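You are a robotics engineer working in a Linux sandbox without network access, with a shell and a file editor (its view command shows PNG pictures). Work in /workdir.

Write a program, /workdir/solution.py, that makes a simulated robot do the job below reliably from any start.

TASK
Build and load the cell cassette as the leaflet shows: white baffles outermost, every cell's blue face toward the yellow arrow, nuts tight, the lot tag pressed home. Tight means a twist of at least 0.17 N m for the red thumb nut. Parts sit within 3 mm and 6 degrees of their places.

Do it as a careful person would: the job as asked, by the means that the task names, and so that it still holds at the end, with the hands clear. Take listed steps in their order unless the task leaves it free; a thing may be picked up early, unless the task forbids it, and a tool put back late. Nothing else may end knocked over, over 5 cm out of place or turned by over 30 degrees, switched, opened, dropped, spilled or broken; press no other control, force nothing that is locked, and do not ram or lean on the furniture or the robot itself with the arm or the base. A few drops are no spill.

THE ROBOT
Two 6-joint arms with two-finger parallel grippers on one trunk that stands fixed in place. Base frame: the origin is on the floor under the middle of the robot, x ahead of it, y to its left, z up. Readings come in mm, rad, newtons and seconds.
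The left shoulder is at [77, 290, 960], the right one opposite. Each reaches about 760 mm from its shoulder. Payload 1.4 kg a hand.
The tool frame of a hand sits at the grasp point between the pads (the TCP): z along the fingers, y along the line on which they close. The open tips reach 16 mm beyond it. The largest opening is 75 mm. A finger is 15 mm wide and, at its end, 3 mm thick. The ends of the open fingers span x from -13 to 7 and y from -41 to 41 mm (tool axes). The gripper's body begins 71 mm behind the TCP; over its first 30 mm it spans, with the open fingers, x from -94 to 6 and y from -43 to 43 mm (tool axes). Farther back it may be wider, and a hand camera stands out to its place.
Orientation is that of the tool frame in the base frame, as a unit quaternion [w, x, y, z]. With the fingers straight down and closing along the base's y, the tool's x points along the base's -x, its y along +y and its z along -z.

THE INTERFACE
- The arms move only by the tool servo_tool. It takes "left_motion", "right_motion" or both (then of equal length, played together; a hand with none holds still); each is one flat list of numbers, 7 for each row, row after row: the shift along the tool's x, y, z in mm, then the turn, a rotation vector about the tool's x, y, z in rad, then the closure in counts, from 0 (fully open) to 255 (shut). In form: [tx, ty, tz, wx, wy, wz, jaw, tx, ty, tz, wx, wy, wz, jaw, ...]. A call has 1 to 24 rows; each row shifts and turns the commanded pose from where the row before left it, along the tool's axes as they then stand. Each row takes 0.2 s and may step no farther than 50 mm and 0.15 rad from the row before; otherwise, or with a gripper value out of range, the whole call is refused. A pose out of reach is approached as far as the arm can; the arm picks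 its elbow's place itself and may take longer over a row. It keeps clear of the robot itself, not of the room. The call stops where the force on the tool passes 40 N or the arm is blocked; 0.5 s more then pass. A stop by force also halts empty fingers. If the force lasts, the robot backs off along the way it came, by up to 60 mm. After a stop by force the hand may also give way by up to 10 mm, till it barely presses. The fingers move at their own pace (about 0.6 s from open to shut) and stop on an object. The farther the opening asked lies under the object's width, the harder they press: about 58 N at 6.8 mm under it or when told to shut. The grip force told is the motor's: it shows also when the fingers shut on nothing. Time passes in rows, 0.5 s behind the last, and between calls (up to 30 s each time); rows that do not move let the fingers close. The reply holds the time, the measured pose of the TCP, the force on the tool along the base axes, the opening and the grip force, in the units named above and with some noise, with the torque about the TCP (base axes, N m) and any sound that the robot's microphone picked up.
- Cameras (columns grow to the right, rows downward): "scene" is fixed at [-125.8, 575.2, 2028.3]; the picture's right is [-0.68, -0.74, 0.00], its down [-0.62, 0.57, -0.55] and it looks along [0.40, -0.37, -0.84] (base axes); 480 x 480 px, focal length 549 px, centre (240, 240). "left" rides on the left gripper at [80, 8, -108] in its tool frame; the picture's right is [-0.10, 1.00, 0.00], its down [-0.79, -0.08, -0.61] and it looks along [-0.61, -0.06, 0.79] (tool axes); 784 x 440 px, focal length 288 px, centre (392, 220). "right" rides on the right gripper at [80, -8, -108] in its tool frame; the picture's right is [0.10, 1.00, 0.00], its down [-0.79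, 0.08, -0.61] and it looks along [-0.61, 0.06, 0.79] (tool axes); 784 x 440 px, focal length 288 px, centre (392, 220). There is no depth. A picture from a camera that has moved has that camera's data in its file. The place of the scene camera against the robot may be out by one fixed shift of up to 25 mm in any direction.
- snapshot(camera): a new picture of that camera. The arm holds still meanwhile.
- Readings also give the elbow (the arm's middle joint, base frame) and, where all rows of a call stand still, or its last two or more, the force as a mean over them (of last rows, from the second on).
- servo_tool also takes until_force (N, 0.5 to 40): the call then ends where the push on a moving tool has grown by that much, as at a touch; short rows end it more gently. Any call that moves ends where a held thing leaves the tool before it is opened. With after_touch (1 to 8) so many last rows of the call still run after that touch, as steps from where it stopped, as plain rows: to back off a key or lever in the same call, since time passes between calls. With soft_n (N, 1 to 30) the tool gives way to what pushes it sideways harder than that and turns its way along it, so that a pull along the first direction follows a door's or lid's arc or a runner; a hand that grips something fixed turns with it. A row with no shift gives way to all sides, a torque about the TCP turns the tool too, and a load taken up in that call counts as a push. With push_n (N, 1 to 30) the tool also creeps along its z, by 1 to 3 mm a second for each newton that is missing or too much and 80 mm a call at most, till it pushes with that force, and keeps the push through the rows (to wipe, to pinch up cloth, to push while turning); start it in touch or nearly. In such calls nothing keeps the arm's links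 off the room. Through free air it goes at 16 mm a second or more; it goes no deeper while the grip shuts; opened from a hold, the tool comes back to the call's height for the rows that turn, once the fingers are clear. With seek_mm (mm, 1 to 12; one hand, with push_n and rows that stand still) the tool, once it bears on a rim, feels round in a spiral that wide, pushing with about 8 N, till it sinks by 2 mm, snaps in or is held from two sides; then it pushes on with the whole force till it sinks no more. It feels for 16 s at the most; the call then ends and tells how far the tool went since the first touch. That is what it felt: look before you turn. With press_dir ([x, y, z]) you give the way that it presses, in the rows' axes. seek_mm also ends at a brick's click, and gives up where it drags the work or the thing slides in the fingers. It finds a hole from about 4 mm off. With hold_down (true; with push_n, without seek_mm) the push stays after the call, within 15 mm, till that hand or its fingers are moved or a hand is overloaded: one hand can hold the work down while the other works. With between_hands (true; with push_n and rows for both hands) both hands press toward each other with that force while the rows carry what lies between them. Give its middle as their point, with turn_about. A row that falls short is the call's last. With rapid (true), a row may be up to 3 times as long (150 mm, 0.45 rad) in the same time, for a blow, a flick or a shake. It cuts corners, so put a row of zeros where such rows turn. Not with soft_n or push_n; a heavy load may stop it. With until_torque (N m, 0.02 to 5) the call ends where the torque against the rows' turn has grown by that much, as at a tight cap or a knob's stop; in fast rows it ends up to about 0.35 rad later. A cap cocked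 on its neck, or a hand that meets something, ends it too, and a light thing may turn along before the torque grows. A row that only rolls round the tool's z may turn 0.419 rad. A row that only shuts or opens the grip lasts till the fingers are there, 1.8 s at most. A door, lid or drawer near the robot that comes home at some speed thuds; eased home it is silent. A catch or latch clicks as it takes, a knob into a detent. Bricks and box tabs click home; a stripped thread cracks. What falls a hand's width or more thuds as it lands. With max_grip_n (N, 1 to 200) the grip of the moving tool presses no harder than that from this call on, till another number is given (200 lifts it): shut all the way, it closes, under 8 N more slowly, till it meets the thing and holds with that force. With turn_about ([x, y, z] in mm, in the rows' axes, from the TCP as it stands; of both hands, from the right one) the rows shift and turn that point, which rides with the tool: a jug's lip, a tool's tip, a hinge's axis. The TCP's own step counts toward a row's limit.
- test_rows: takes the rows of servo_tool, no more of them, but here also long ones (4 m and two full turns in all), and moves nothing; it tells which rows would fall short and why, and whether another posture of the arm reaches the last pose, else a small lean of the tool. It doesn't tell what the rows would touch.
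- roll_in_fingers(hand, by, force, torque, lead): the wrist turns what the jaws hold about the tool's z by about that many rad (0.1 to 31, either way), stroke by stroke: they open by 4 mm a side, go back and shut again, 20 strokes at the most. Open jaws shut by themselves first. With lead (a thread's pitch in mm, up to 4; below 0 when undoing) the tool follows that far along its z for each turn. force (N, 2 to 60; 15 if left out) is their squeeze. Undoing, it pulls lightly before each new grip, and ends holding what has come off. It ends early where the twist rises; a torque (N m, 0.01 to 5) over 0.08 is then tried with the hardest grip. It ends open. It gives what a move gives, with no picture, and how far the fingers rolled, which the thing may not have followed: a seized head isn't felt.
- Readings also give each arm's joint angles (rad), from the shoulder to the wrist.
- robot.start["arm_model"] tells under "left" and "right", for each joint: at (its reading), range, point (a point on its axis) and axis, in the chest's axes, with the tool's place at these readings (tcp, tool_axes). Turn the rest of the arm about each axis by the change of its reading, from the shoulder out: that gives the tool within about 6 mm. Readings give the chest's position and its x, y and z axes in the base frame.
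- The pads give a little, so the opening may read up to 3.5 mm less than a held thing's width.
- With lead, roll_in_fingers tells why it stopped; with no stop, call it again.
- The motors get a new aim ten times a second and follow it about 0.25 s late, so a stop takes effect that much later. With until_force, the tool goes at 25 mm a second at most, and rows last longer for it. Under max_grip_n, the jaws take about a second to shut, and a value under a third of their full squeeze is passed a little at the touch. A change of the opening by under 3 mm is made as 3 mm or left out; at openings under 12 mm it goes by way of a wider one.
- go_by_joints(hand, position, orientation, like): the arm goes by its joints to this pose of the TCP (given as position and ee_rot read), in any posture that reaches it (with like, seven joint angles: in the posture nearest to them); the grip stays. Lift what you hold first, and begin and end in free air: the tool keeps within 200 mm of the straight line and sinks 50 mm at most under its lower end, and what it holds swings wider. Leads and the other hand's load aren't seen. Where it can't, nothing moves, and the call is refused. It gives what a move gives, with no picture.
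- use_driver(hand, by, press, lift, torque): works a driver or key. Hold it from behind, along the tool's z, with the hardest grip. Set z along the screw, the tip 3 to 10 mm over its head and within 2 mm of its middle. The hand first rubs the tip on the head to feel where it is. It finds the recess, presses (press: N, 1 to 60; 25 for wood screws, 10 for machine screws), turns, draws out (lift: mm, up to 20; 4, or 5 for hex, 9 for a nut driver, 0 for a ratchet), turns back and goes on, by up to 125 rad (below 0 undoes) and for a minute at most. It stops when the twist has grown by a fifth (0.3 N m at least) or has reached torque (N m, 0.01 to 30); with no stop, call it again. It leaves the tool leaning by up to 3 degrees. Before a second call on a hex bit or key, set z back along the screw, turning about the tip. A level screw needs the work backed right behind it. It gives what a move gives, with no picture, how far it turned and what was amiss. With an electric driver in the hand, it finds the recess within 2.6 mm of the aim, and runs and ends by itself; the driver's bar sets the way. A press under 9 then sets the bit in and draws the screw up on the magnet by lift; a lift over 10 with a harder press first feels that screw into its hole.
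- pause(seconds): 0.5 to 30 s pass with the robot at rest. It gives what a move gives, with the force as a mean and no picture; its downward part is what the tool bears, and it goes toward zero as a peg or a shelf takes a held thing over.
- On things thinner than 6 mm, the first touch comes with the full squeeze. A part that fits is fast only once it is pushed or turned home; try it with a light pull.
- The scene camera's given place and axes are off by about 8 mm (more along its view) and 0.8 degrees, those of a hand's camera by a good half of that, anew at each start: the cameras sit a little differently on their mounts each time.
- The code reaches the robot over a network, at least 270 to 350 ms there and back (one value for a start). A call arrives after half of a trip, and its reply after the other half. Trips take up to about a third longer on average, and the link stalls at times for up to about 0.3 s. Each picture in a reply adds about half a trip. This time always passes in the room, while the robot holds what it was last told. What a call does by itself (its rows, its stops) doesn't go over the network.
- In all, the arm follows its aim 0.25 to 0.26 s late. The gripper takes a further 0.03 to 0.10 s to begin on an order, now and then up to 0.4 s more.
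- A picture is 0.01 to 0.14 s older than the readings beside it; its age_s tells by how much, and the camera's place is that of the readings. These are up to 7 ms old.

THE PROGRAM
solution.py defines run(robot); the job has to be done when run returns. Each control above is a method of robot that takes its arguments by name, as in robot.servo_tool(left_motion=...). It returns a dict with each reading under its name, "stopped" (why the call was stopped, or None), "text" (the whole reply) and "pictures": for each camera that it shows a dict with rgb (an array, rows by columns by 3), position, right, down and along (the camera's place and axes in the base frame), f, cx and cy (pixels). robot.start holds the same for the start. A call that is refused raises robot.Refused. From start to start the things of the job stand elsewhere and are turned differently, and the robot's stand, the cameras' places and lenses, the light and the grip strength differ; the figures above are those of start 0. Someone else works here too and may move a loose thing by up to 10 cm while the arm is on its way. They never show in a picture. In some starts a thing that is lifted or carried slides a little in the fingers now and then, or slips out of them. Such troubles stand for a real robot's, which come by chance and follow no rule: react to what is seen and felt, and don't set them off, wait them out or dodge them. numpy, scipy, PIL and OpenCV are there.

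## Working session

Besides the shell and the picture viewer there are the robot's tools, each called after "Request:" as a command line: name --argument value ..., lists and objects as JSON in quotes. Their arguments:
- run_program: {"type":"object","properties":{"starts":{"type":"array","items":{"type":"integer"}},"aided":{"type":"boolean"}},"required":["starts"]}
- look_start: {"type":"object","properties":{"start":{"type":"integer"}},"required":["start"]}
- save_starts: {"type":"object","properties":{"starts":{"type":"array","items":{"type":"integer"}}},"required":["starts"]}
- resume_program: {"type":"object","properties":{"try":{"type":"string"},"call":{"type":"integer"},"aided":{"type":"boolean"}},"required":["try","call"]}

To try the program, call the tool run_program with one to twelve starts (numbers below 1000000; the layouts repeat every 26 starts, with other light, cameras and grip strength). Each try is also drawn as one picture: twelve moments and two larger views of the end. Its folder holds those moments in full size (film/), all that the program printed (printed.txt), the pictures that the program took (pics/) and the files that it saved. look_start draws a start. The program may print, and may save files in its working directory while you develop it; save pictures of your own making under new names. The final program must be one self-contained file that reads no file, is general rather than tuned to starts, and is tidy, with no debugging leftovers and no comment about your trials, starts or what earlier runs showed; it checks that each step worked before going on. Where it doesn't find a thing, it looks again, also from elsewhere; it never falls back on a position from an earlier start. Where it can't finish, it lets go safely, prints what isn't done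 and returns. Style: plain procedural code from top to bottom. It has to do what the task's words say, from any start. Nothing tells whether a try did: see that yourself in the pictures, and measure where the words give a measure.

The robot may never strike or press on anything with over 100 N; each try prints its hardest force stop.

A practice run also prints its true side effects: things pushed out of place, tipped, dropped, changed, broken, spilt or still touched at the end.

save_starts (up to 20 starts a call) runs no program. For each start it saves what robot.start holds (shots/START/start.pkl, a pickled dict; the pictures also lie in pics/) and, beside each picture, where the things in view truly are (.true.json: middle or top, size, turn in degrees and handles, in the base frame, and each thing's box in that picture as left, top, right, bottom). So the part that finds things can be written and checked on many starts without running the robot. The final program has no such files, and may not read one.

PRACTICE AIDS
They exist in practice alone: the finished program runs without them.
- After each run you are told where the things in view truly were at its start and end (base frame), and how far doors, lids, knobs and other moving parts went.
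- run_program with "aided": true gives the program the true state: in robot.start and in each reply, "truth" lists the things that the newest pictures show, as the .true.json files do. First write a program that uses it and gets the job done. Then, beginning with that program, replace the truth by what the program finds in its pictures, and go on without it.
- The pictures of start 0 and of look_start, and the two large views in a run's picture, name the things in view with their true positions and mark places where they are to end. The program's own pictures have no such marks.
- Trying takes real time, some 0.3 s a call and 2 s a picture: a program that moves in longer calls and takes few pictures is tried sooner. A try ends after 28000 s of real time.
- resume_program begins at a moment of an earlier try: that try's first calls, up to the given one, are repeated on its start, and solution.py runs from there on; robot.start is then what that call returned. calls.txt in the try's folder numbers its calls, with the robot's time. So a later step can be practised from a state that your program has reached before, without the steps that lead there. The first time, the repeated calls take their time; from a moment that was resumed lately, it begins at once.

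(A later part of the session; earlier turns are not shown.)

View /workdir/v/scenes0.png

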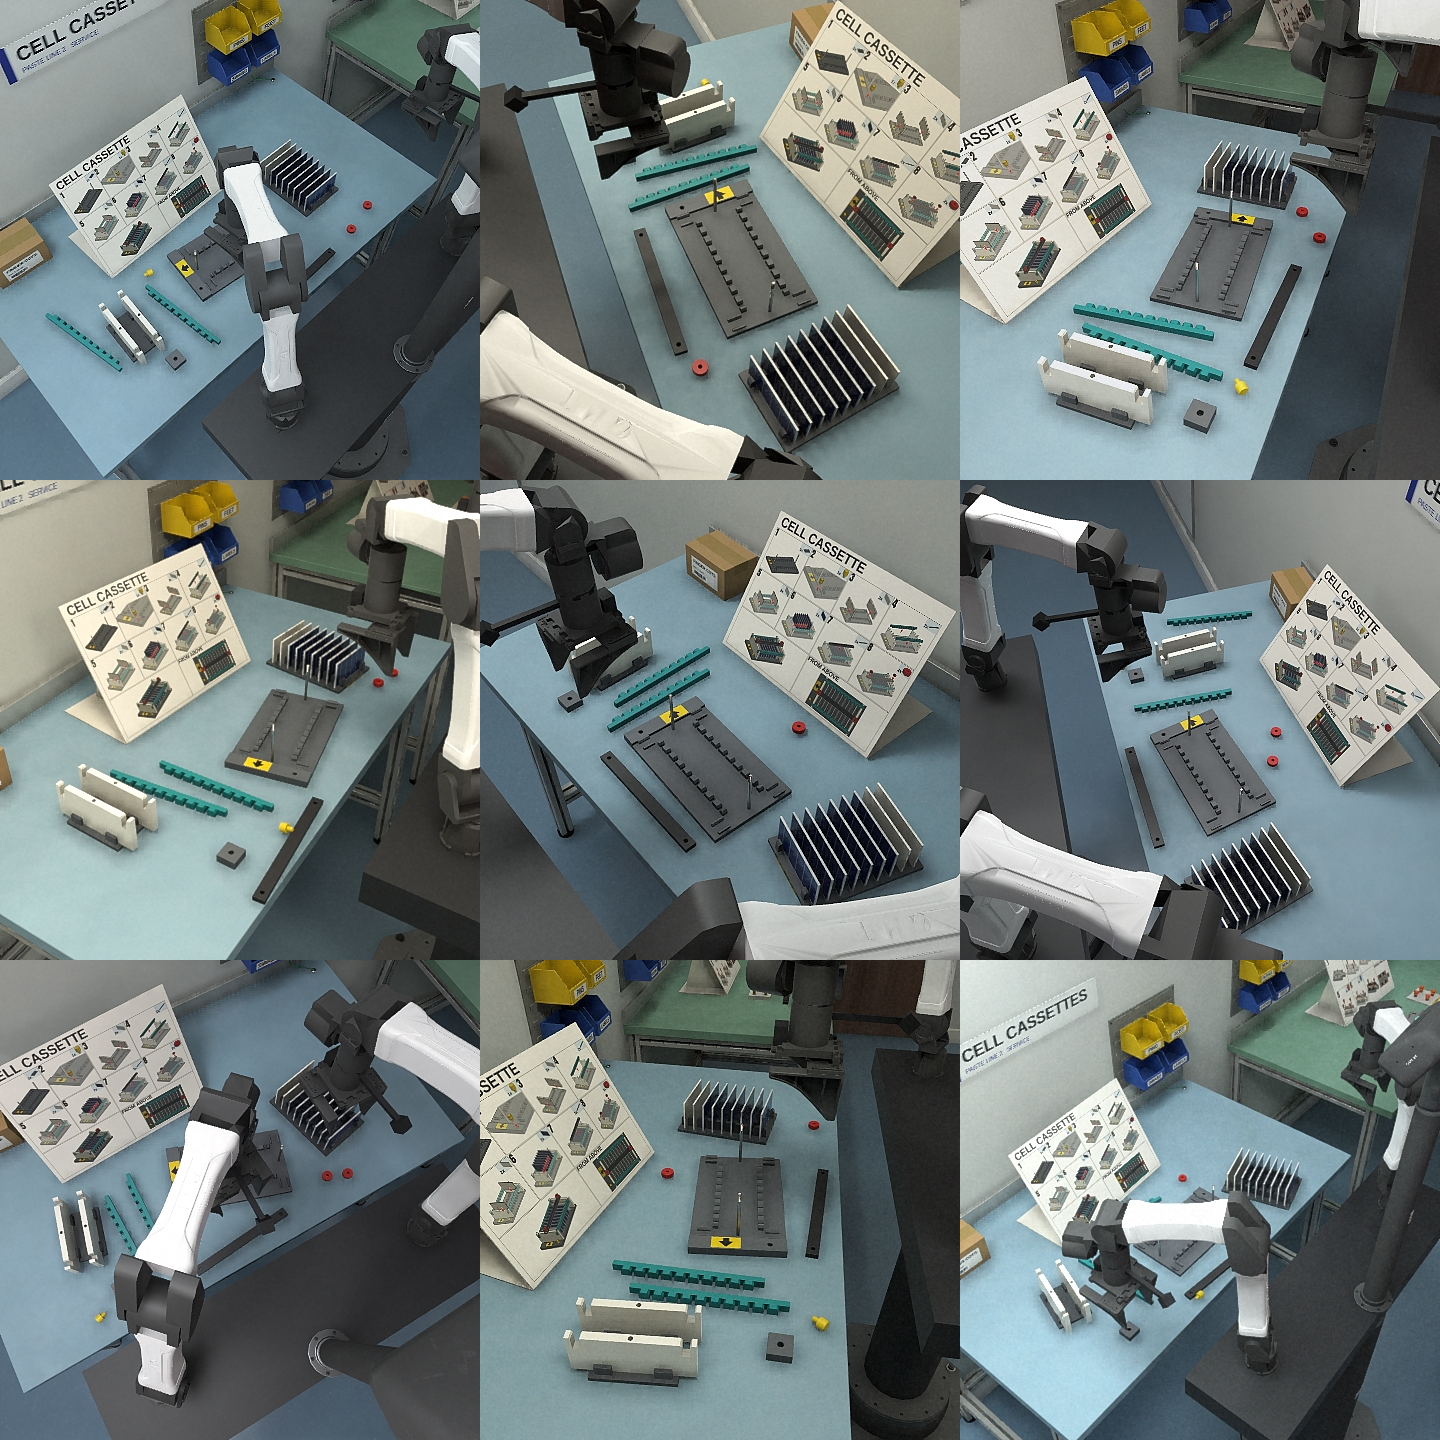

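View /workdir/v/s0.png

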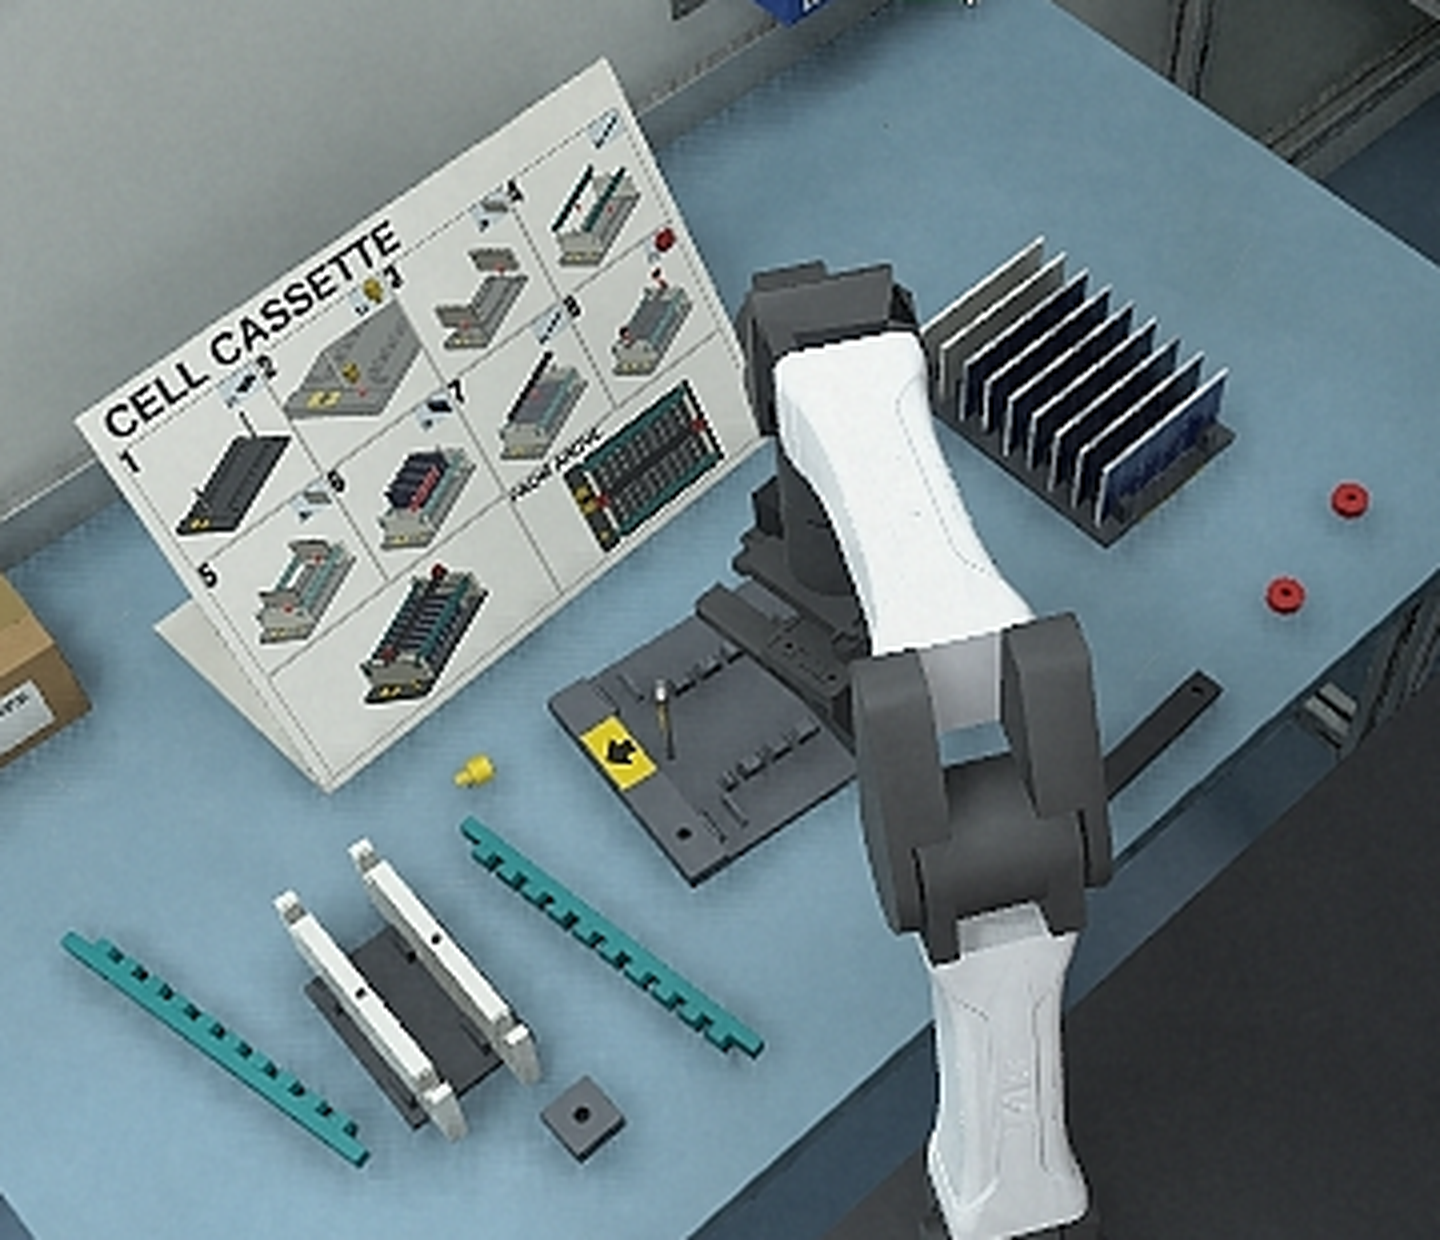

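View /workdir/v/scenes1.png

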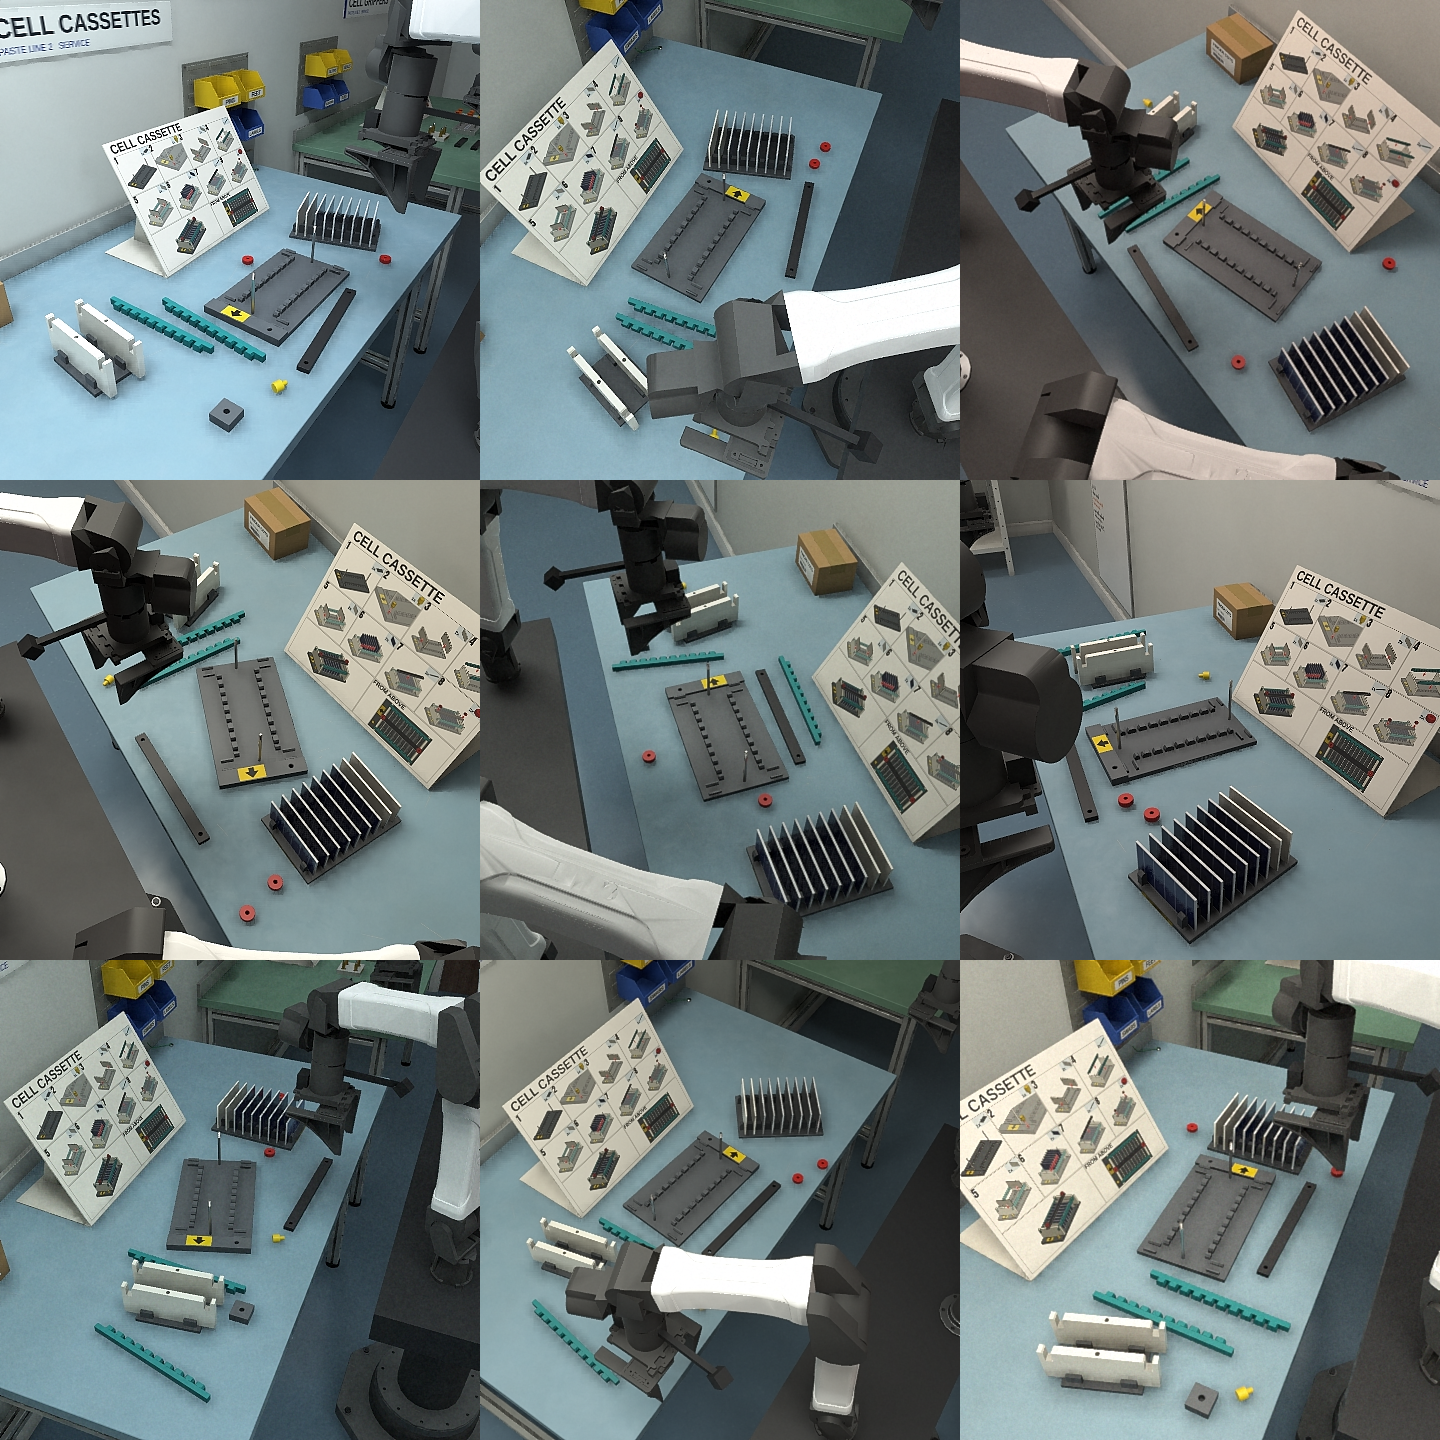

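View /workdir/v/scenes2.png

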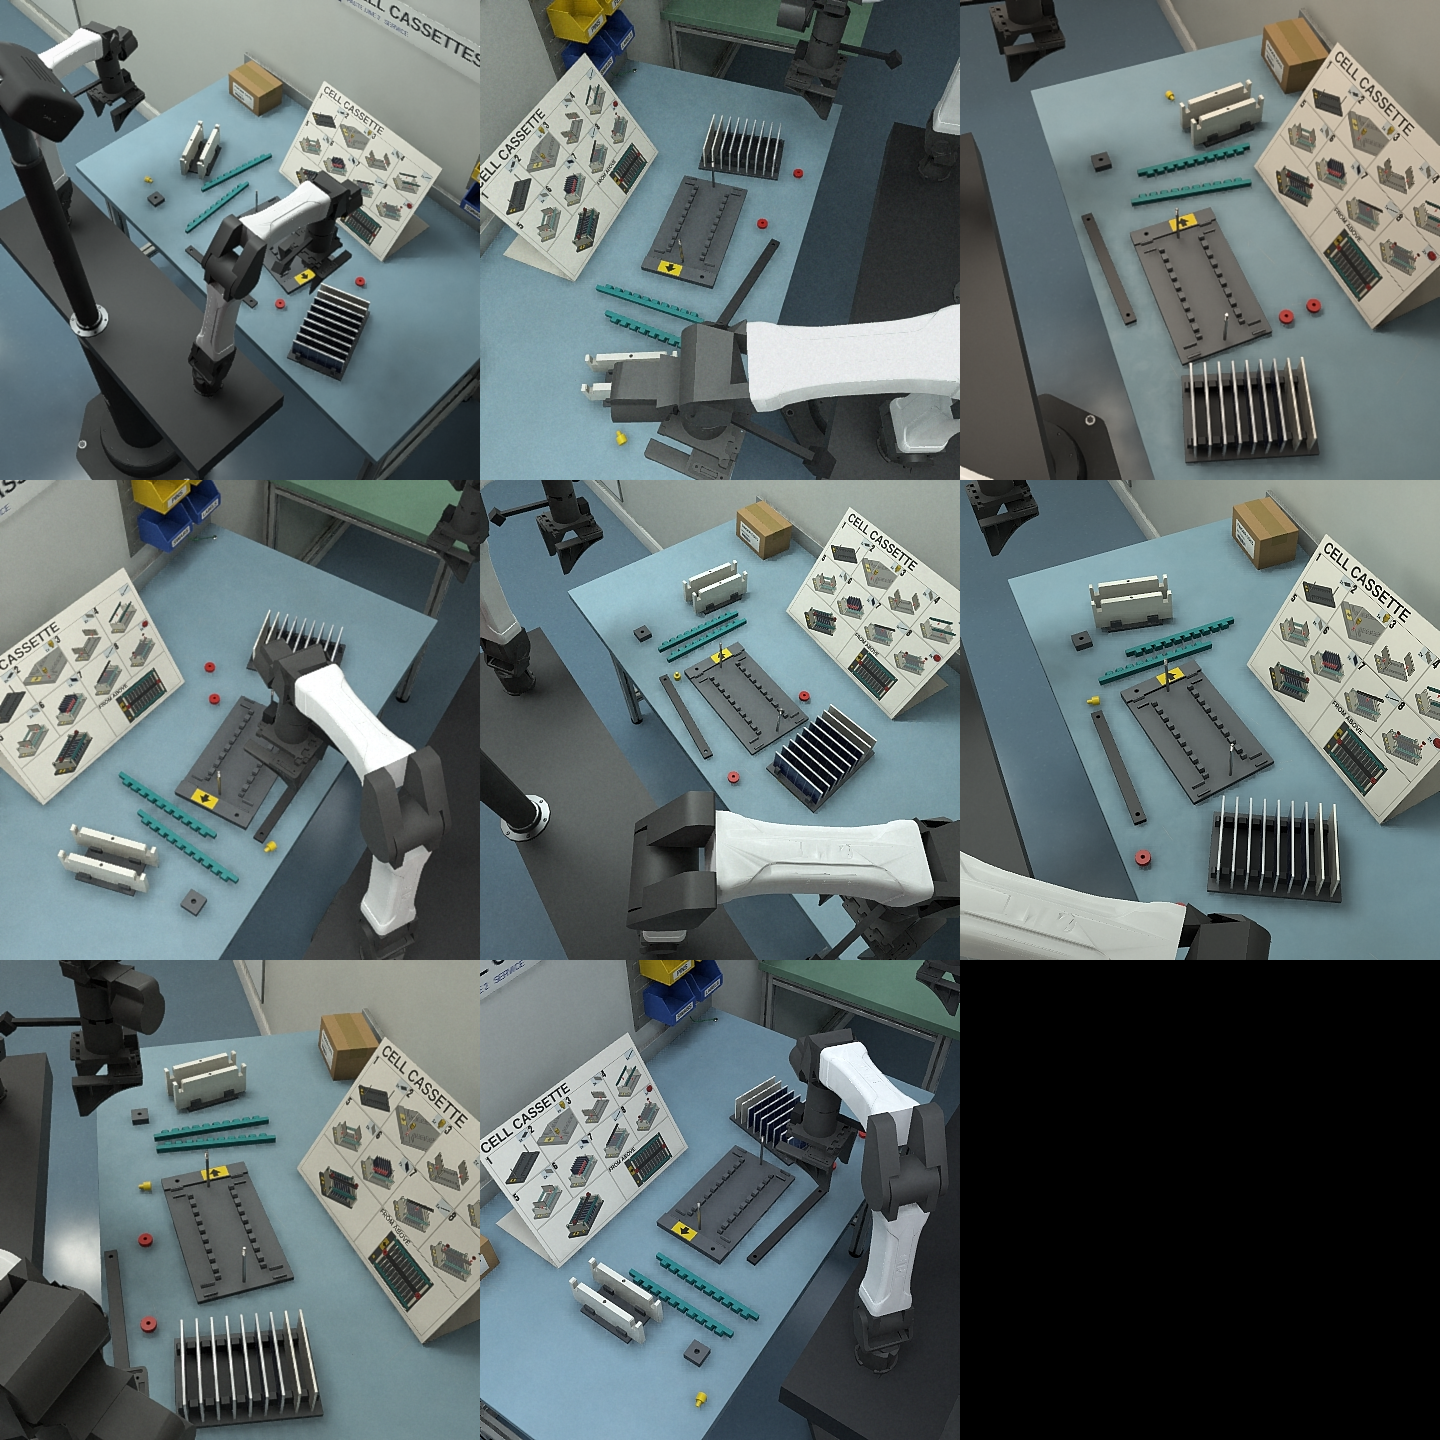

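```bash
cd /workdir && python3 -c "
import json,pickle
for i in range(26):
    T={}
    for c in ['scene','left','right']:
        for t in json.load(open(f'shots/{i}/pics/000_{c}.true.json'))['things']:
            T[(t['name'],tuple(t['centre']))]=t
    d=pickle.load(open(f'shots/{i}/start.pkl','rb'))
    s=d['pictures']['scene']
    print(i,'L',d['left_position'],'R',d['right_position'],'chest',d['chest position'],'cam',s['position'],s['f'])
    out=[]
    for (n,c),t in sorted(T.items()):
        if n.startswith('half'): continue
        out.append(f\"{n[:6]} {int(c[0])},{int(c[1])},{int(c[2])}/{int(t['yaw'])}\")
    print('   ',' | '.join(out), sum(n.startswith('half') for n,c in T))
print(set((t['name'],tuple(t['size'])) for t in T.values()))
"
```

```text
0 L [312.1, 119.9, 998.6] R [261.9, -466.6, 996.7] chest [-0.0, 0.0, 959.9] cam [-125.8  575.2 2028.3] 548.7
    baffle 587,-232,780/-89 | baffle 609,-232,780/-89 | casset 483,70,790/-96 | end pl 463,373,781/-92 | end pl 465,427,781/-92 | lockin 285,-7,745/-87 | red th 323,-318,747/-87 | side c 423,285,747/8 | side c 532,502,747/-168 7
1 L [266.1, 57.8, 996.9] R [211.2, -513.8, 995.4] chest [0.0, -0.0, 959.9] cam [ 215.7 -581.1 1669.8] 615.9
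    baffle 551,-284,780/-83 | baffle 573,-281,780/-83 | casset 460,-27,790/-88 | end pl 486,321,781/-85 | end pl 491,268,781/-85 | lockin 308,-42,745/-92 | red th 321,-206,747/-70 | side c 433,149,747/3 | side c 468,203,747/-3 7
2 L [258.7, 88.3, 997.2] R [250.4, -476.7, 996.1] chest [0.1, 0.0, 960.2] cam [ 227.3  734.9 1401.8] 508.3
    baffle 596,-237,780/-86 | baffle 618,-235,780/-86 | casset 498,40,790/96 | end pl 532,411,781/-86 | end pl 536,357,781/-86 | lockin 351,130,745/-91 | red th 383,-175,747/92 | side c 510,299,747/0 | side c 551,242,747/-171 7
3 L [263.4, 77.0, 997.2] R [257.0, -471.6, 995.4] chest [-0.1, 0.1, 959.9] cam [  -3.7 1056.4 1589.5] 659.4
    baffle 603,-219,780/-98 | baffle 625,-222,780/-98 | casset 470,71,790/-80 | end pl 617,435,781/-92 | end pl 619,489,781/-92 | lockin 317,347,745/-85 | red th 369,-268,747/-137 | side c 510,291,747/1 | side c 574,355,747/6 7
4 L [321.5, 230.0, 995.6] R [280.9, -441.1, 994.7] chest [-0.0, -0.1, 960.0] cam [  59.3 -428.3 1645.3] 626.2
    baffle 608,-185,780/-109 | baffle 629,-192,780/-109 | casset 492,126,790/-93 | end pl 512,484,781/-88 | end pl 514,430,781/-88 | lockin 365,133,745/-91 | red th 339,-173,747/-101 | side c 530,313,747/0 | side c 576,363,747/2 7
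5 L [302.8, 138.4, 997.3] R [257.5, -471.7, 995.4] chest [-0.1, -0.1, 960.1] cam [ 279.2 -603.2 1717.4] 509.2
    baffle 535,-270,780/-78 | baffle 556,-266,780/-78 | casset 485,-8,790/-80 | end pl 537,356,781/-88 | end pl 539,302,781/-88 | lockin 325,-27,745/91 | red th 664,38,747/108 | side c 484,200,747/175 | side c 644,475,747/171 7
6 L [270.8, 13.4, 998.0] R [312.9, -240.5, 995.8] chest [-0.1, -0.0, 960.0] cam [  98.3  129.3 1749.2] 426.0
    baffle 511,-294,780/-78 | baffle 532,-290,780/-78 | casset 419,-31,790/-109 | end pl 439,318,781/-104 | end pl 452,371,781/-104 | lockin 249,29,745/-85 | red th 284,-234,747/176 | side c 383,259,747/1 | side c 408,197,747/-2 7
7 L [303.7, 143.0, 995.7] R [274.0, -446.1, 993.2] chest [-0.1, -0.2, 960.1] cam [ 362.3  845.7 1372.4] 508.5
    baffle 567,-202,780/-96 | baffle 588,-204,780/-96 | casset 439,101,790/-84 | end pl 529,486,781/-85 | end pl 534,432,781/-85 | lockin 289,99,745/-94 | red th 301,-208,747/-78 | side c 454,350,747/1 | side c 495,307,747/0 7
8 L [281.9, 436.8, 995.3] R [239.8, -482.9, 1030.2] chest [-0.0, 0.0, 960.0] cam [-315.1  996.6 2104.2] 659.4
    baffle 499,-239,780/-74 | baffle 520,-233,780/-74 | casset 487,18,790/89 | end pl 564,384,781/-108 | end pl 581,435,781/-108 | lockin 335,75,745/-95 | red th 636,-129,747/-36 | side c 526,275,747/-177 | side c 656,98,747/-99 7
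9 L [264.9, 70.8, 1021.2] R [248.3, -486.2, 995.0] chest [-0.1, 0.0, 959.8] cam [  87.5  760.  1311.2] 479.5
    baffle 588,-235,780/-73 | baffle 609,-229,780/-73 | casset 495,53,790/-90 | end pl 626,381,781/-95 | end pl 631,435,781/-95 | lockin 365,97,745/97 | red th 615,2,747/-111 | side c 535,235,747/-4 | side c 617,281,747/1 7
10 L [275.1, 445.4, 994.6] R [247.3, -476.4, 1022.9] chest [0.1, 0.3, 960.0] cam [ 269.4  594.2 1652.3] 502.1
    baffle 608,-194,780/-76 | baffle 630,-189,780/-76 | casset 556,55,790/83 | end pl 548,386,781/-112 | end pl 569,436,781/-112 | lockin 363,-44,745/-82 | red th 380,-292,747/-140 | side c 498,256,747/3 | side c 504,301,747/0 7
11 L [272.2, 12.6, 998.2] R [206.2, -513.9, 994.1] chest [-0.0, -0.1, 959.9] cam [ 119.2 -479.1 1728.5] 544.5
    baffle 576,-372,780/-100 | baffle 597,-375,780/-100 | casset 530,-63,790/-76 | end pl 575,318,781/-76 | end pl 589,266,781/-76 | lockin 340,-43,745/-97 | red th 752,-265,747/-24 | side c 464,199,747/3 | side c 490,127,747/-1 7
12 L [249.8, 109.0, 1022.9] R [265.0, -461.1, 994.9] chest [0.1, 0.0, 960.0] cam [ 157.1 -444.6 1706.5] 570.4
    baffle 571,-152,780/-88 | baffle 593,-151,780/-88 | casset 493,109,790/70 | end pl 531,481,781/-63 | end pl 556,433,781/-63 | lockin 291,55,745/-89 | red th 357,-198,747/-151 | side c 460,299,747/0 | side c 510,356,747/179 7
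13 L [297.0, 152.3, 1025.0] R [272.1, -453.3, 995.3] chest [-0.1, 0.0, 960.2] cam [ 233.2 -577.  1659.2] 577.7
    baffle 584,-200,780/-89 | baffle 606,-200,780/-89 | casset 450,123,790/-89 | end pl 486,481,781/-78 | end pl 497,429,781/-78 | lockin 572,136,745/89 | red th 294,101,747/-150 | side c 390,349,747/-8 | side c 629,164,747/-93 7
14 L [289.7, 418.4, 995.0] R [224.2, -497.1, 1023.6] chest [-0.1, 0.2, 959.9] cam [ 299.2 -853.7 1411.6] 568.5
    baffle 604,-348,780/-73 | baffle 625,-341,780/-73 | casset 596,-44,790/2 | end pl 565,206,781/-90 | end pl 565,260,781/-90 | lockin 408,-72,745/-92 | red th 465,-183,747/111 | side c 489,127,747/14 | side c 571,380,747/8 7
15 L [287.9, 168.7, 997.5] R [268.3, -457.7, 996.6] chest [-0.0, 0.1, 959.9] cam [ 140.9 1132.8 1694.2] 659.4
    baffle 619,-159,780/-93 | baffle 641,-160,780/-93 | casset 549,159,790/-73 | end pl 505,476,781/-83 | end pl 512,422,781/-83 | lockin 368,53,745/-94 | red th 494,-47,747/-51 | side c 497,568,747/165 | side c 526,367,747/-3 7
16 L [289.9, 418.7, 994.7] R [221.4, -492.4, 1032.2] chest [0.1, -0.1, 960.0] cam [  36.7  687.3 1933.1] 644.2
    baffle 585,-304,780/-54 | baffle 603,-291,780/-54 | casset 583,-40,790/84 | end pl 668,283,781/-77 | end pl 680,230,781/-77 | lockin 439,-28,745/84 | red th 391,-191,747/20 | side c 557,403,747/-9 | side c 573,152,747/2 7
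17 L [256.9, 89.2, 997.4] R [260.9, -462.1, 994.5] chest [0.3, -0.1, 959.9] cam [ 190.5  722.7 1475.8] 529.2
    baffle 536,-170,780/-90 | baffle 558,-170,780/-90 | casset 483,75,790/92 | end pl 483,449,781/-71 | end pl 500,398,781/-71 | lockin 338,47,745/-92 | red th 296,-135,747/35 | side c 390,259,747/-1 | side c 453,329,747/180 7
18 L [304.1, 387.7, 995.8] R [325.2, -299.9, 997.7] chest [0.0, -0.0, 959.9] cam [-295.4 -799.9 2209.6] 659.4
    baffle 455,-338,780/-68 | baffle 476,-330,780/-68 | casset 503,-82,790/82 | end pl 527,332,781/-59 | end pl 555,286,781/-59 | lockin 307,-51,745/-87 | red th 362,-220,747/53 | side c 454,134,747/4 | side c 583,196,747/-8 7
19 L [300.1, 401.0, 995.7] R [317.2, -284.3, 996.7] chest [0.0, 0.1, 960.1] cam [ 279.6  501.  1641.5] 458.1
    baffle 576,-307,780/-82 | baffle 597,-304,780/-82 | casset 539,-56,790/-88 | end pl 512,348,781/-69 | end pl 531,297,781/-69 | lockin 380,46,745/-102 | red th 396,-113,747/-9 | side c 519,221,747/-2 | side c 564,162,747/180 7
20 L [269.7, 448.3, 990.7] R [251.2, -472.1, 1015.7] chest [-0.2, -0.1, 959.9] cam [ 278.1 -513.8 1717. ] 604.6
    baffle 530,-250,780/-107 | baffle 551,-257,780/-107 | casset 478,29,790/-89 | end pl 665,414,781/-84 | end pl 670,360,781/-84 | lockin 332,119,745/-87 | red th 652,-94,747/-115 | side c 540,230,747/-8 | side c 576,304,747/178 7
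21 L [300.0, 145.9, 996.0] R [257.8, -471.4, 994.9] chest [-0.1, -0.0, 960.0] cam [  91.2  671.7 1952.9] 659.4
    baffle 594,-235,780/-75 | baffle 615,-229,780/-75 | casset 483,55,790/-86 | end pl 556,421,781/-73 | end pl 571,369,781/-73 | lockin 357,70,745/-90 | red th 683,-110,747/-45 | side c 469,288,747/-3 | side c 555,237,747/-2 7
22 L [261.5, 461.1, 993.8] R [264.8, -464.7, 994.6] chest [-0.1, -0.1, 960.1] cam [  84.3 -434.2 1656. ] 450.1
    baffle 595,-180,780/-82 | baffle 616,-177,780/-82 | casset 495,53,790/-90 | end pl 631,351,781/-94 | end pl 635,405,781/-94 | lockin 345,90,745/-97 | red th 344,-112,747/74 | side c 520,295,747/-2 | side c 521,256,747/-1 7
23 L [276.9, 442.0, 994.1] R [247.2, -482.2, 993.6] chest [-0.0, -0.1, 960.0] cam [ 245.9 -557.6 1667.1] 601.6
    baffle 579,-263,780/-120 | baffle 599,-273,780/-120 | casset 511,62,790/-84 | end pl 513,381,781/-103 | end pl 525,433,781/-103 | lockin 351,45,745/-92 | red th 327,-147,747/53 | side c 510,249,747/0 | side c 586,290,747/179 7
24 L [262.4, 80.8, 997.2] R [238.0, -491.4, 995.5] chest [-0.1, 0.1, 960.2] cam [ 365.5 -686.4 1575.9] 577.5
    baffle 519,-310,780/-95 | baffle 541,-312,780/-95 | casset 467,-16,790/-83 | end pl 488,407,781/-76 | end pl 501,355,781/-76 | lockin 270,-164,745/92 | red th 319,-195,747/5 | side c 488,257,747/3 | side c 490,208,747/-3 7
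25 L [259.5, 88.5, 996.1] R [255.0, -464.3, 1029.9] chest [-0.1, 0.1, 959.8] cam [   9.   836.1 1860.9] 645.1
    baffle 577,-192,780/-106 | baffle 598,-198,780/-106 | casset 491,85,790/-93 | end pl 518,401,781/-92 | end pl 520,455,781/-92 | lockin 349,67,745/83 | red th 351,-128,747/-95 | side c 409,296,747/-2 | side c 430,355,747/-1 7
{('side comb', (248.0, 18.0, 14.0)), ('cassette base', (286.0, 168.0, 101.0)), ('end plate', (12.0, 168.0, 66.0)), ('locking bar', (256.0, 22.0, 10.0)), ('baffle plate', (128.0, 4.0, 64.0)), ('half-cut solar cell', (128.0, 4.0, 64.0)), ('red thumb nut', (25.0, 25.0, 14.0))}
```

```bash
cd /workdir && cat > solution.py <<'EOF'
import numpy as np, pickle
from scipy.spatial.transform import Rotation as Rot
def q2R(q): return Rot.from_quat([q[1],q[2],q[3],q[0]]).as_matrix()
def Rz(a): return Rot.from_euler('z',a,degrees=True).as_matrix()
def Ry(a): return Rot.from_euler('y',a,degrees=True).as_matrix()
def Rx(a): return Rot.from_euler('x',a,degrees=True).as_matrix()
DOWN=np.diag([-1.,1,-1])
def run(robot):
    S={'r':robot.start}
    cmd={h:(np.array(robot.start[h+'_position']),q2R(robot.start[h+'_ee_rot'])) for h in('left','right')}
    def move(h,p,R,jaw=0,step=25):
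        p0,R0=cmd[h]; p=np.array(p,float)
        rv=Rot.from_matrix(R0.T@R).as_rotvec()
        n=max(1,int(np.ceil(max(np.linalg.norm(p-p0)/step,np.linalg.norm(rv)/0.1))))
        rows=[];Rc=R0
        for i in range(n):
            rows.append(list(Rc.T@(p-p0)/n)+list(rv/n)+[jaw]); Rc=Rc@Rot.from_rotvec(rv/n).as_matrix()
        for k in range(0,n,24):
            r=robot.servo_tool(**{h+'_motion':[float(x) for row in rows[k:k+24] for x in row]})
        cmd[h]=(p,R)
        e=np.array(r[h+'_position'])-p; er=np.degrees(Rot.from_matrix(q2R(r[h+'_ee_rot'])@R.T).as_rotvec())
        print(h,p,'err',e.round(1),er.round(1),r['stopped'],r['time_s'],r[h+'_joint angles'],r[h+'_ft_force'],list(r['pictures']))
        return r
    def snap(h):
        r=robot.snapshot(camera=h); print('snap',r['time_s'],r.get('truth')and len(r['truth'])); return r
    r=move('left',[450,100,1050],Ry(-20)@DOWN); print(r['text']); print(r.keys())
    r=snap('left'); print(r['text']); print(r.keys())
    # leaflet
    for p,t in (([620,130,1000],-20),([660,160,960],-20),([660,40,960],-20),([660,-60,960],-20),([640,130,880],-20),([640,0,880],-20)):
        move('left',p,Ry(t)@DOWN); snap('left')
    move('left',[500,100,1000],DOWN);snap('left')
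    snap('scene')
EOF
```

```text
(no output)
```

Request:
look_start --start 1

```text
time_s: 0.0
left_position: [266.1, 57.8, 996.9]
left_ee_rot: [0.0, 0.002, 1.0, -0.005]
left_ft_force: [0.2, 0.0, -0.4]
left_moment: [0.02, 0.0, 0.01]
left_grip_width: 75.0
left_gripper_force: 0.1
left_joint angles: [0.766, 0.29, 0.0, 1.426, 1.419, 1.562, 0.763]
left_elbow: [128.9, 234.0, 1213.0]
right_position: [211.2, -513.8, 995.4]
right_ee_rot: [-0.001, 0.001, 1.0, -0.005]
right_ft_force: [0.1, -0.9, -0.5]
right_moment: [-0.01, 0.01, 0.02]
right_grip_width: 75.0
right_gripper_force: 0.2
right_joint angles: [-0.827, 0.061, 0.0, 1.702, 1.372, 1.58, -0.826]
right_elbow: [85.0, -327.0, 1223.9]
chest position: [0.0, -0.0, 959.9]
chest axes: [[1.0, 0.0, 0.0], [0.0, 1.0, 0.0], [0.0, 0.0, 1.0]]
pictures: runs/003_start1/pics/000_scene.png, runs/003_start1/pics/000_right.png, runs/003_start1/pics/000_left.png
```

```bash
cd /workdir && python3 -c "
import pickle,numpy as np
p=pickle.load(open('shots/0/start.pkl','rb'))['pictures']['scene']
def bp(u,v,z):
    d=p['along']+p['right']*(u-p['cx'])/p['f']+p['down']*(v-p['cy'])/p['f']
    return p['position']+d*(z-p['position'][2])/d[2]
print(bp(112.5,277.5,740),bp(222.5,190,740))
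for z in (900,950,1000,1050): print(bp(49.5,184.5,z),bp(181,95,z))
print('tag',bp(149,273,748),'block',bp(175.5,358.5,755))
"
```

```text
[639.755866   337.29316133 740.        ] [663.58516843 -78.95262225 740.        ]
[887.63036547 325.64917955 900.        ] [ 918.09140987 -145.39674835  900.        ]
[842.72075077 336.70788825 950.        ] [ 871.83193057 -113.4638959   950.        ]
[ 797.81113606  347.76659694 1000.        ] [ 825.57245127  -81.53104345 1000.        ]
[ 752.90152135  358.82530564 1050.        ] [ 779.31297197  -49.59819101 1050.        ]
tag [580.08458254 258.54832337 748.        ] block [341.80918111 358.61935439 755.        ]
```

View /workdir/runs/003_start1/pics/000_scene.png

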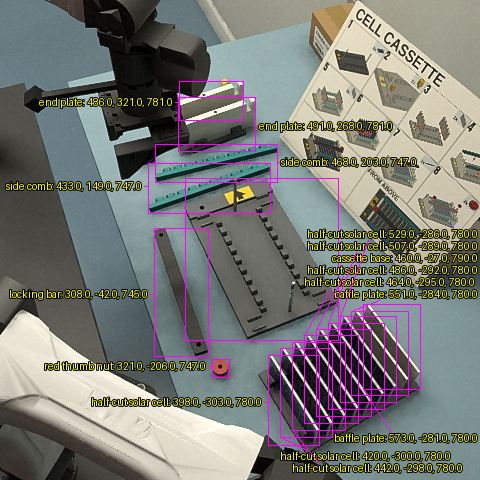

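```bash
cd /workdir && python3 - <<'EOF'
s=open('solution.py').read()
i=s.index("    # leaflet")
s=s[:i]+'''    for p,t in (([690,260,1020],-20),([690,130,1020],-20),([690,0,1020],-20),([650,0,940],-20),([650,130,940],-20),([650,260,940],-20),([620,240,880],-15),([620,40,880],-15)):
        move('left',p,Ry(t)@DOWN); snap('left')
    move('left',[500,100,1000],DOWN);snap('left')
    move('left',[530,70,900],DOWN);snap('left')
    move('left',[530,70,900],Ry(30)@DOWN);snap('left')
    move('left',[530,300,900],Ry(30)@DOWN);snap('left')
    move('left',[530,400,900],Ry(30)@DOWN);snap('left')
    snap('scene')
'''
open('solution.py','w').write(s)
EOF
```

```text
(no output)
```

Request:
run_program --starts '[0]' --aided true

```text
start 0: the program crashed; ended at 3 s after 2 calls; force stops 0; side effects: none; picture: runs/004_start0/film.png
truly, at the start (base frame, mm): cassette base middle [483.0, 70.0, 790.0], turned -96.0 degrees; end plate middle [465.0, 427.0, 781.0], turned -92.0 degrees; side comb middle [423.0, 285.0, 747.0], turned 8.0 degrees; end plate middle [463.0, 373.0, 781.0], turned -92.0 degrees; side comb middle [532.0, 502.0, 747.0], turned -168.0 degrees; baffle plate middle [587.0, -232.0, 780.0], turned -89.0 degrees; half-cut solar cell middle [433.0, -236.0, 780.0], turned -89.0 degrees; half-cut solar cell middle [455.0, -235.0, 780.0], turned -89.0 degrees; half-cut solar cell middle [477.0, -235.0, 780.0], turned -89.0 degrees; half-cut solar cell middle [499.0, -234.0, 780.0], turned -89.0 degrees; half-cut solar cell middle [521.0, -234.0, 780.0], turned -89.0 degrees; half-cut solar cell middle [543.0, -233.0, 780.0], turned -89.0 degrees; half-cut solar cell middle [565.0, -233.0, 780.0], turned -89.0 degrees; baffle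 plate middle [609.0, -232.0, 780.0], turned -89.0 degrees; locking bar middle [285.0, -7.0, 745.0], turned -87.0 degrees; red thumb nut middle [323.0, -318.0, 747.0], turned -87.0 degrees
truly, at the end (base frame, mm): cassette base middle [483.0, 70.0, 790.0], turned -96.0 degrees; end plate middle [465.0, 427.0, 781.0], turned -92.0 degrees; side comb middle [423.0, 285.0, 747.0], turned 8.0 degrees; end plate middle [463.0, 373.0, 781.0], turned -92.0 degrees; side comb middle [532.0, 502.0, 747.0], turned -168.0 degrees; baffle plate middle [587.0, -232.0, 780.0], turned -89.0 degrees; half-cut solar cell middle [433.0, -236.0, 780.0], turned -89.0 degrees; half-cut solar cell middle [455.0, -235.0, 780.0], turned -89.0 degrees; half-cut solar cell middle [477.0, -235.0, 780.0], turned -89.0 degrees; half-cut solar cell middle [499.0, -234.0, 780.0], turned -89.0 degrees; half-cut solar cell middle [521.0, -234.0, 780.0], turned -89.0 degrees; half-cut solar cell middle [543.0, -233.0, 780.0], turned -89.0 degrees; half-cut solar cell middle [565.0, -233.0, 780.0], turned -89.0 degrees; baffle plate middle [609.0, -232.0, 780.0], turned -89.0 degrees; locking bar middle [285.0, -7.0, 745.0], turned -87.0 degrees; red thumb nut middle [323.0, -318.0, 747.0], turned -87.0 degrees
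left [ 450.  100. 1050.] err [ 18.  -13.6   5. ] [-3.  -4.8 -0.3] None 1.9 [0.496, 0.646, 0.0, 0.663, 1.422, 1.726, 0.468] [-2.2, 1.0, -2.7] []
time_s: 1.9
left_position: [468.0, 86.4, 1055.0]
left_ee_rot: [0.215, -0.002, 0.976, -0.026]
left_ft_force: [-2.2, 1.0, -2.7]
left_moment: [-0.08, -0.13, 0.01]
left_grip_width: 75.0
left_gripper_force: 0.1
left_joint angles: [0.496, 0.646, 0.0, 0.663, 1.422, 1.726, 0.468]
left_elbow: [217.1, 215.1, 1171.0]
right_position: [262.0, -466.5, 996.7]
right_ee_rot: [-0.001, 0.002, 1.0, -0.007]
right_ft_force: [-0.3, 0.5, -0.5]
right_moment: [-0.01, 0.01, -0.07]
right_grip_width: 75.0
right_gripper_force: 0.1
right_joint angles: [-0.588, 0.091, 0.0, 1.665, 1.379, 1.583, -0.585]
right_elbow: [97.0, -324.1, 1223.0]
left joints allow a turn about the tool's z of: [0.175, -1.571]
chest position: [-0.0, 0.0, 959.9]
chest axes: [[1.0, 0.0, 0.0], [0.0, 1.0, 0.0], [0.0, 0.0, 1.0]]
dict_keys(['stopped', 'text', 'time_s', 'left_position', 'left_ee_rot', 'left_ft_force', 'left_moment', 'left_grip_width', 'left_gripper_force', 'left_joint angles', 'left_elbow', 'right_position', 'right_ee_rot', 'right_ft_force', 'right_moment', 'right_grip_width', 'right_gripper_force', 'right_joint angles', 'right_elbow', "left joints allow a turn about the tool's z of", 'chest position', 'chest axes', 'truth', 'pictures'])
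Traceback (most recent call last):
  File "solution.py", line 27, in run
    r=snap('left'); print(r['text']); print(r.keys())
  File "solution.py", line 25, in snap
    r=robot.snapshot(camera=h); print('snap',r['time_s'],r.get('truth')and len(r['truth'])); return r
                                             ~^^^^^^^^^^
KeyError: 'time_s'
```

```bash
cd /workdir && cat > kin0.py <<'EOF'
import pickle,numpy as np
from scipy.spatial.transform import Rotation as Rot
np.set_printoptions(precision=3,suppress=True,linewidth=150)
def fk_all(m,q):
    R=np.eye(3);t=np.zeros(3);out=[]
    for a0,p,ax,qi in zip(m['at'],m['point'],m['axis'],q):
        p=np.array(p);ax=np.array(ax)
        out.append((R@p+t,R@ax))
        if np.linalg.norm(ax)<.5: continue
        Ri=Rot.from_rotvec(ax/np.linalg.norm(ax)*(qi-a0)).as_matrix()
        t=t+R@(p-Ri@p);R=R@Ri
    return out,R@np.array(m['tcp'])+t,R@np.array(m['tool_axes']).T
if __name__=='__main__':
  for s in (0,1,8,20):
    d=pickle.load(open(f'shots/{s}/start.pkl','rb'))
    for h in('left','right'):
        m=d['arm_model'][h]
        o,p,R=fk_all(m,[0,0,0,np.pi/2,np.pi/2,np.pi/2,0])
        print(s,h,m['range'] if s==0 else '')
        if s==0:
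          for a in o: print('  ',a[0],a[1])
        print(p,R.ravel())
  m=pickle.load(open(f'shots/0/start.pkl','rb'))['arm_model']['left']
  o,p,R=fk_all(m,[0.496, 0.646, 0.0, 0.663, 1.422, 1.726, 0.468]);print(p+[0,0,960],Rot.from_matrix(R).as_quat())
EOF
python3 kin0.py; ls runs/004_start0 runs/004_start0/*; cat runs/004_start0/calls.txt
```

```text
0 left [[-2.58309, 3.01942], [-1.53589, 2.05949], [0.0, 0.0], [0.03491, 3.05433], [-1.53589, 1.53589], [0.03491, 3.10669], [-2.05949, 2.05949]]
   [ 60.  300.  -40.9] [ 0.  0. -1.]
   [ 79.962 299.999  -0.   ] [0. 1. 0.]
   [ 79.962 299.999  -0.   ] [0. 0. 0.]
   [ 79.994 299.936 263.995] [0. 1. 0.]
   [325.012 299.929 323.966] [0. 1. 0.]
   [364.496 300.032 250.015] [ 1. -0. -0.]
   [324.972 299.929 214.749] [ 0. -0.  1.]
[281.031 299.98   83.71 ] [-1.  0. -0.  0.  1.  0.  0. -0. -1.]
0 right [[-2.58309, 3.01942], [-1.53589, 2.05949], [0.0, 0.0], [0.03491, 3.05433], [-1.53589, 1.53589], [0.03491, 3.10669], [-2.05949, 2.05949]]
   [  60.  -300.   -40.9] [0. 0. 1.]
   [  79.969 -300.01     0.   ] [0. 1. 0.]
   [  79.969 -300.01     0.   ] [0. 0. 0.]
   [  80.025 -300.015  263.987] [ 0.  1. -0.]
   [ 324.992 -300.045  324.004] [ 0.  1. -0.]
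   [ 364.492 -300.066  249.968] [-1.  0.  0.]
   [ 324.981 -300.03   214.7  ] [-0.  0. -1.]
[ 281.019 -300.051   83.71 ] [-1.  0. -0.  0.  1.  0.  0.  0. -1.]
1 left 
[281.035 300.039  83.651] [-1.  0. -0.  0.  1.  0.  0.  0. -1.]
1 right 
[ 281.002 -300.021   83.639] [-1.  0. -0. -0.  1. -0.  0. -0. -1.]
8 left 
[281.026 299.963  83.682] [-1. -0. -0. -0.  1. -0.  0. -0. -1.]
8 right 
[ 280.991 -300.025   83.738] [-1.  0. -0.  0.  1.  0. -0.  0. -1.]
20 left 
[280.958 300.029  83.71 ] [-1. -0. -0.  0.  1. -0.  0.  0. -1.]
20 right 
[ 280.943 -299.974   83.696] [-1. -0. -0. -0.  1. -0.  0. -0. -1.]
[ 467.793   86.258 1055.172] [-0.002  0.976 -0.027  0.215]
runs/004_start0/calls.txt
runs/004_start0/film.png
runs/004_start0/printed.txt
runs/004_start0/solution.py

runs/004_start0:
calls.txt
film
film.png
pics
printed.txt
solution.py

runs/004_start0/film:
00_0s.png
01_0s.png
02_0s.png
03_0s.png
04_0s.png
05_0s.png
06_3s.png
07_3s.png
08_3s.png
09_3s.png
10_3s.png
11_3s.png

runs/004_start0/pics:
000_left.json
000_left.png
000_right.json
000_right.png
000_scene.json
000_scene.png
002_left.json
002_left.png
1 1.9 s servo_tool
2 2.3 s snapshot
```

```bash
cd /workdir && cat > kin.py <<'EOF'
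import numpy as np
from scipy.spatial.transform import Rotation as Rot
def Rz(a): return Rot.from_euler('z',a,degrees=True).as_matrix()
def Ry(a): return Rot.from_euler('y',a,degrees=True).as_matrix()
def Rx(a): return Rot.from_euler('x',a,degrees=True).as_matrix()
DOWN=np.diag([-1.,1,-1])
L1=264.;L2=np.hypot(245,60);A2=np.arctan2(60,245)
def ik(h,p,R):
    s=1 if h=='left' else -1
    W=np.asarray(p,float)-44*R[:,0]-166.3*R[:,2]-[60,300*s,960]
    az=np.arctan2(W[1],W[0]); e=np.array([np.cos(az),np.sin(az),0]); n=np.array([-e[1],e[0],0])
    z=R[:,2]; side=np.arcsin(z@n); pitch=np.arctan2(-(z@e),-z[2])
    d=-np.sin(pitch)*e-np.cos(pitch)*np.array([0,0,1.])
    P=W-74*d; r=P@e-20; hh=P[2]; D=np.hypot(r,hh)
    c=(D*D-L1*L1-L2*L2)/(2*L1*L2)
    b=np.arccos(np.clip(c,-1,1))
    q2=np.arctan2(r,hh)-np.arctan2(L2*np.sin(b),L1+L2*np.cos(b))
    q4=b+A2
    q5=pitch+np.pi-q2-q4
    x0=np.cross(n,d)
    x0=-x0 if False else x0
    y0=np.cross(z,x0)
    roll=np.arctan2(R[:,0]@y0,R[:,0]@x0)
    return np.array([-s*az,q2,0,q4,q5,np.pi/2+side*s,-s*roll]),D
if __name__=='__main__':
    import pickle,kin0
    np.set_printoptions(precision=3,suppress=True,linewidth=150)
    for h in('left','right'):
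        m=pickle.load(open(f'shots/0/start.pkl','rb'))['arm_model'][h]
        for q in ([0.496, 0.646, 0.0, 0.663, 1.422, 1.726, 0.468],[-.3,1,0,1.2,.4,1.2,-1]):
            o,p,R=kin0.fk_all(m,q); print(q,ik(h,p+[0,0,960],R))
    print(ik('left',[450,100,1050],Ry(-20)@DOWN))
EOF
python3 kin.py
```

```text
[0.496, 0.646, 0.0, 0.663, 1.422, 1.726, 0.468] (array([0.496, 0.646, 0.   , 0.663, 1.422, 1.726, 0.468]), np.float64(504.75194482674044))
[-0.3, 1, 0, 1.2, 0.4, 1.2, -1] (array([-0.3,  1. ,  0. ,  1.2,  0.4,  1.2, -1. ]), np.float64(457.9243760405972))
[0.496, 0.646, 0.0, 0.663, 1.422, 1.726, 0.468] (array([0.496, 0.646, 0.   , 0.663, 1.422, 1.726, 0.468]), np.float64(504.7326760482814))
[-0.3, 1, 0, 1.2, 0.4, 1.2, -1] (array([-0.3,  1. ,  0. ,  1.2,  0.4,  1.2, -1. ]), np.float64(457.95975135716856))
(array([0.491, 0.66 , 0.   , 0.641, 1.53 , 1.733, 0.465]), np.float64(505.8974004624819))
```

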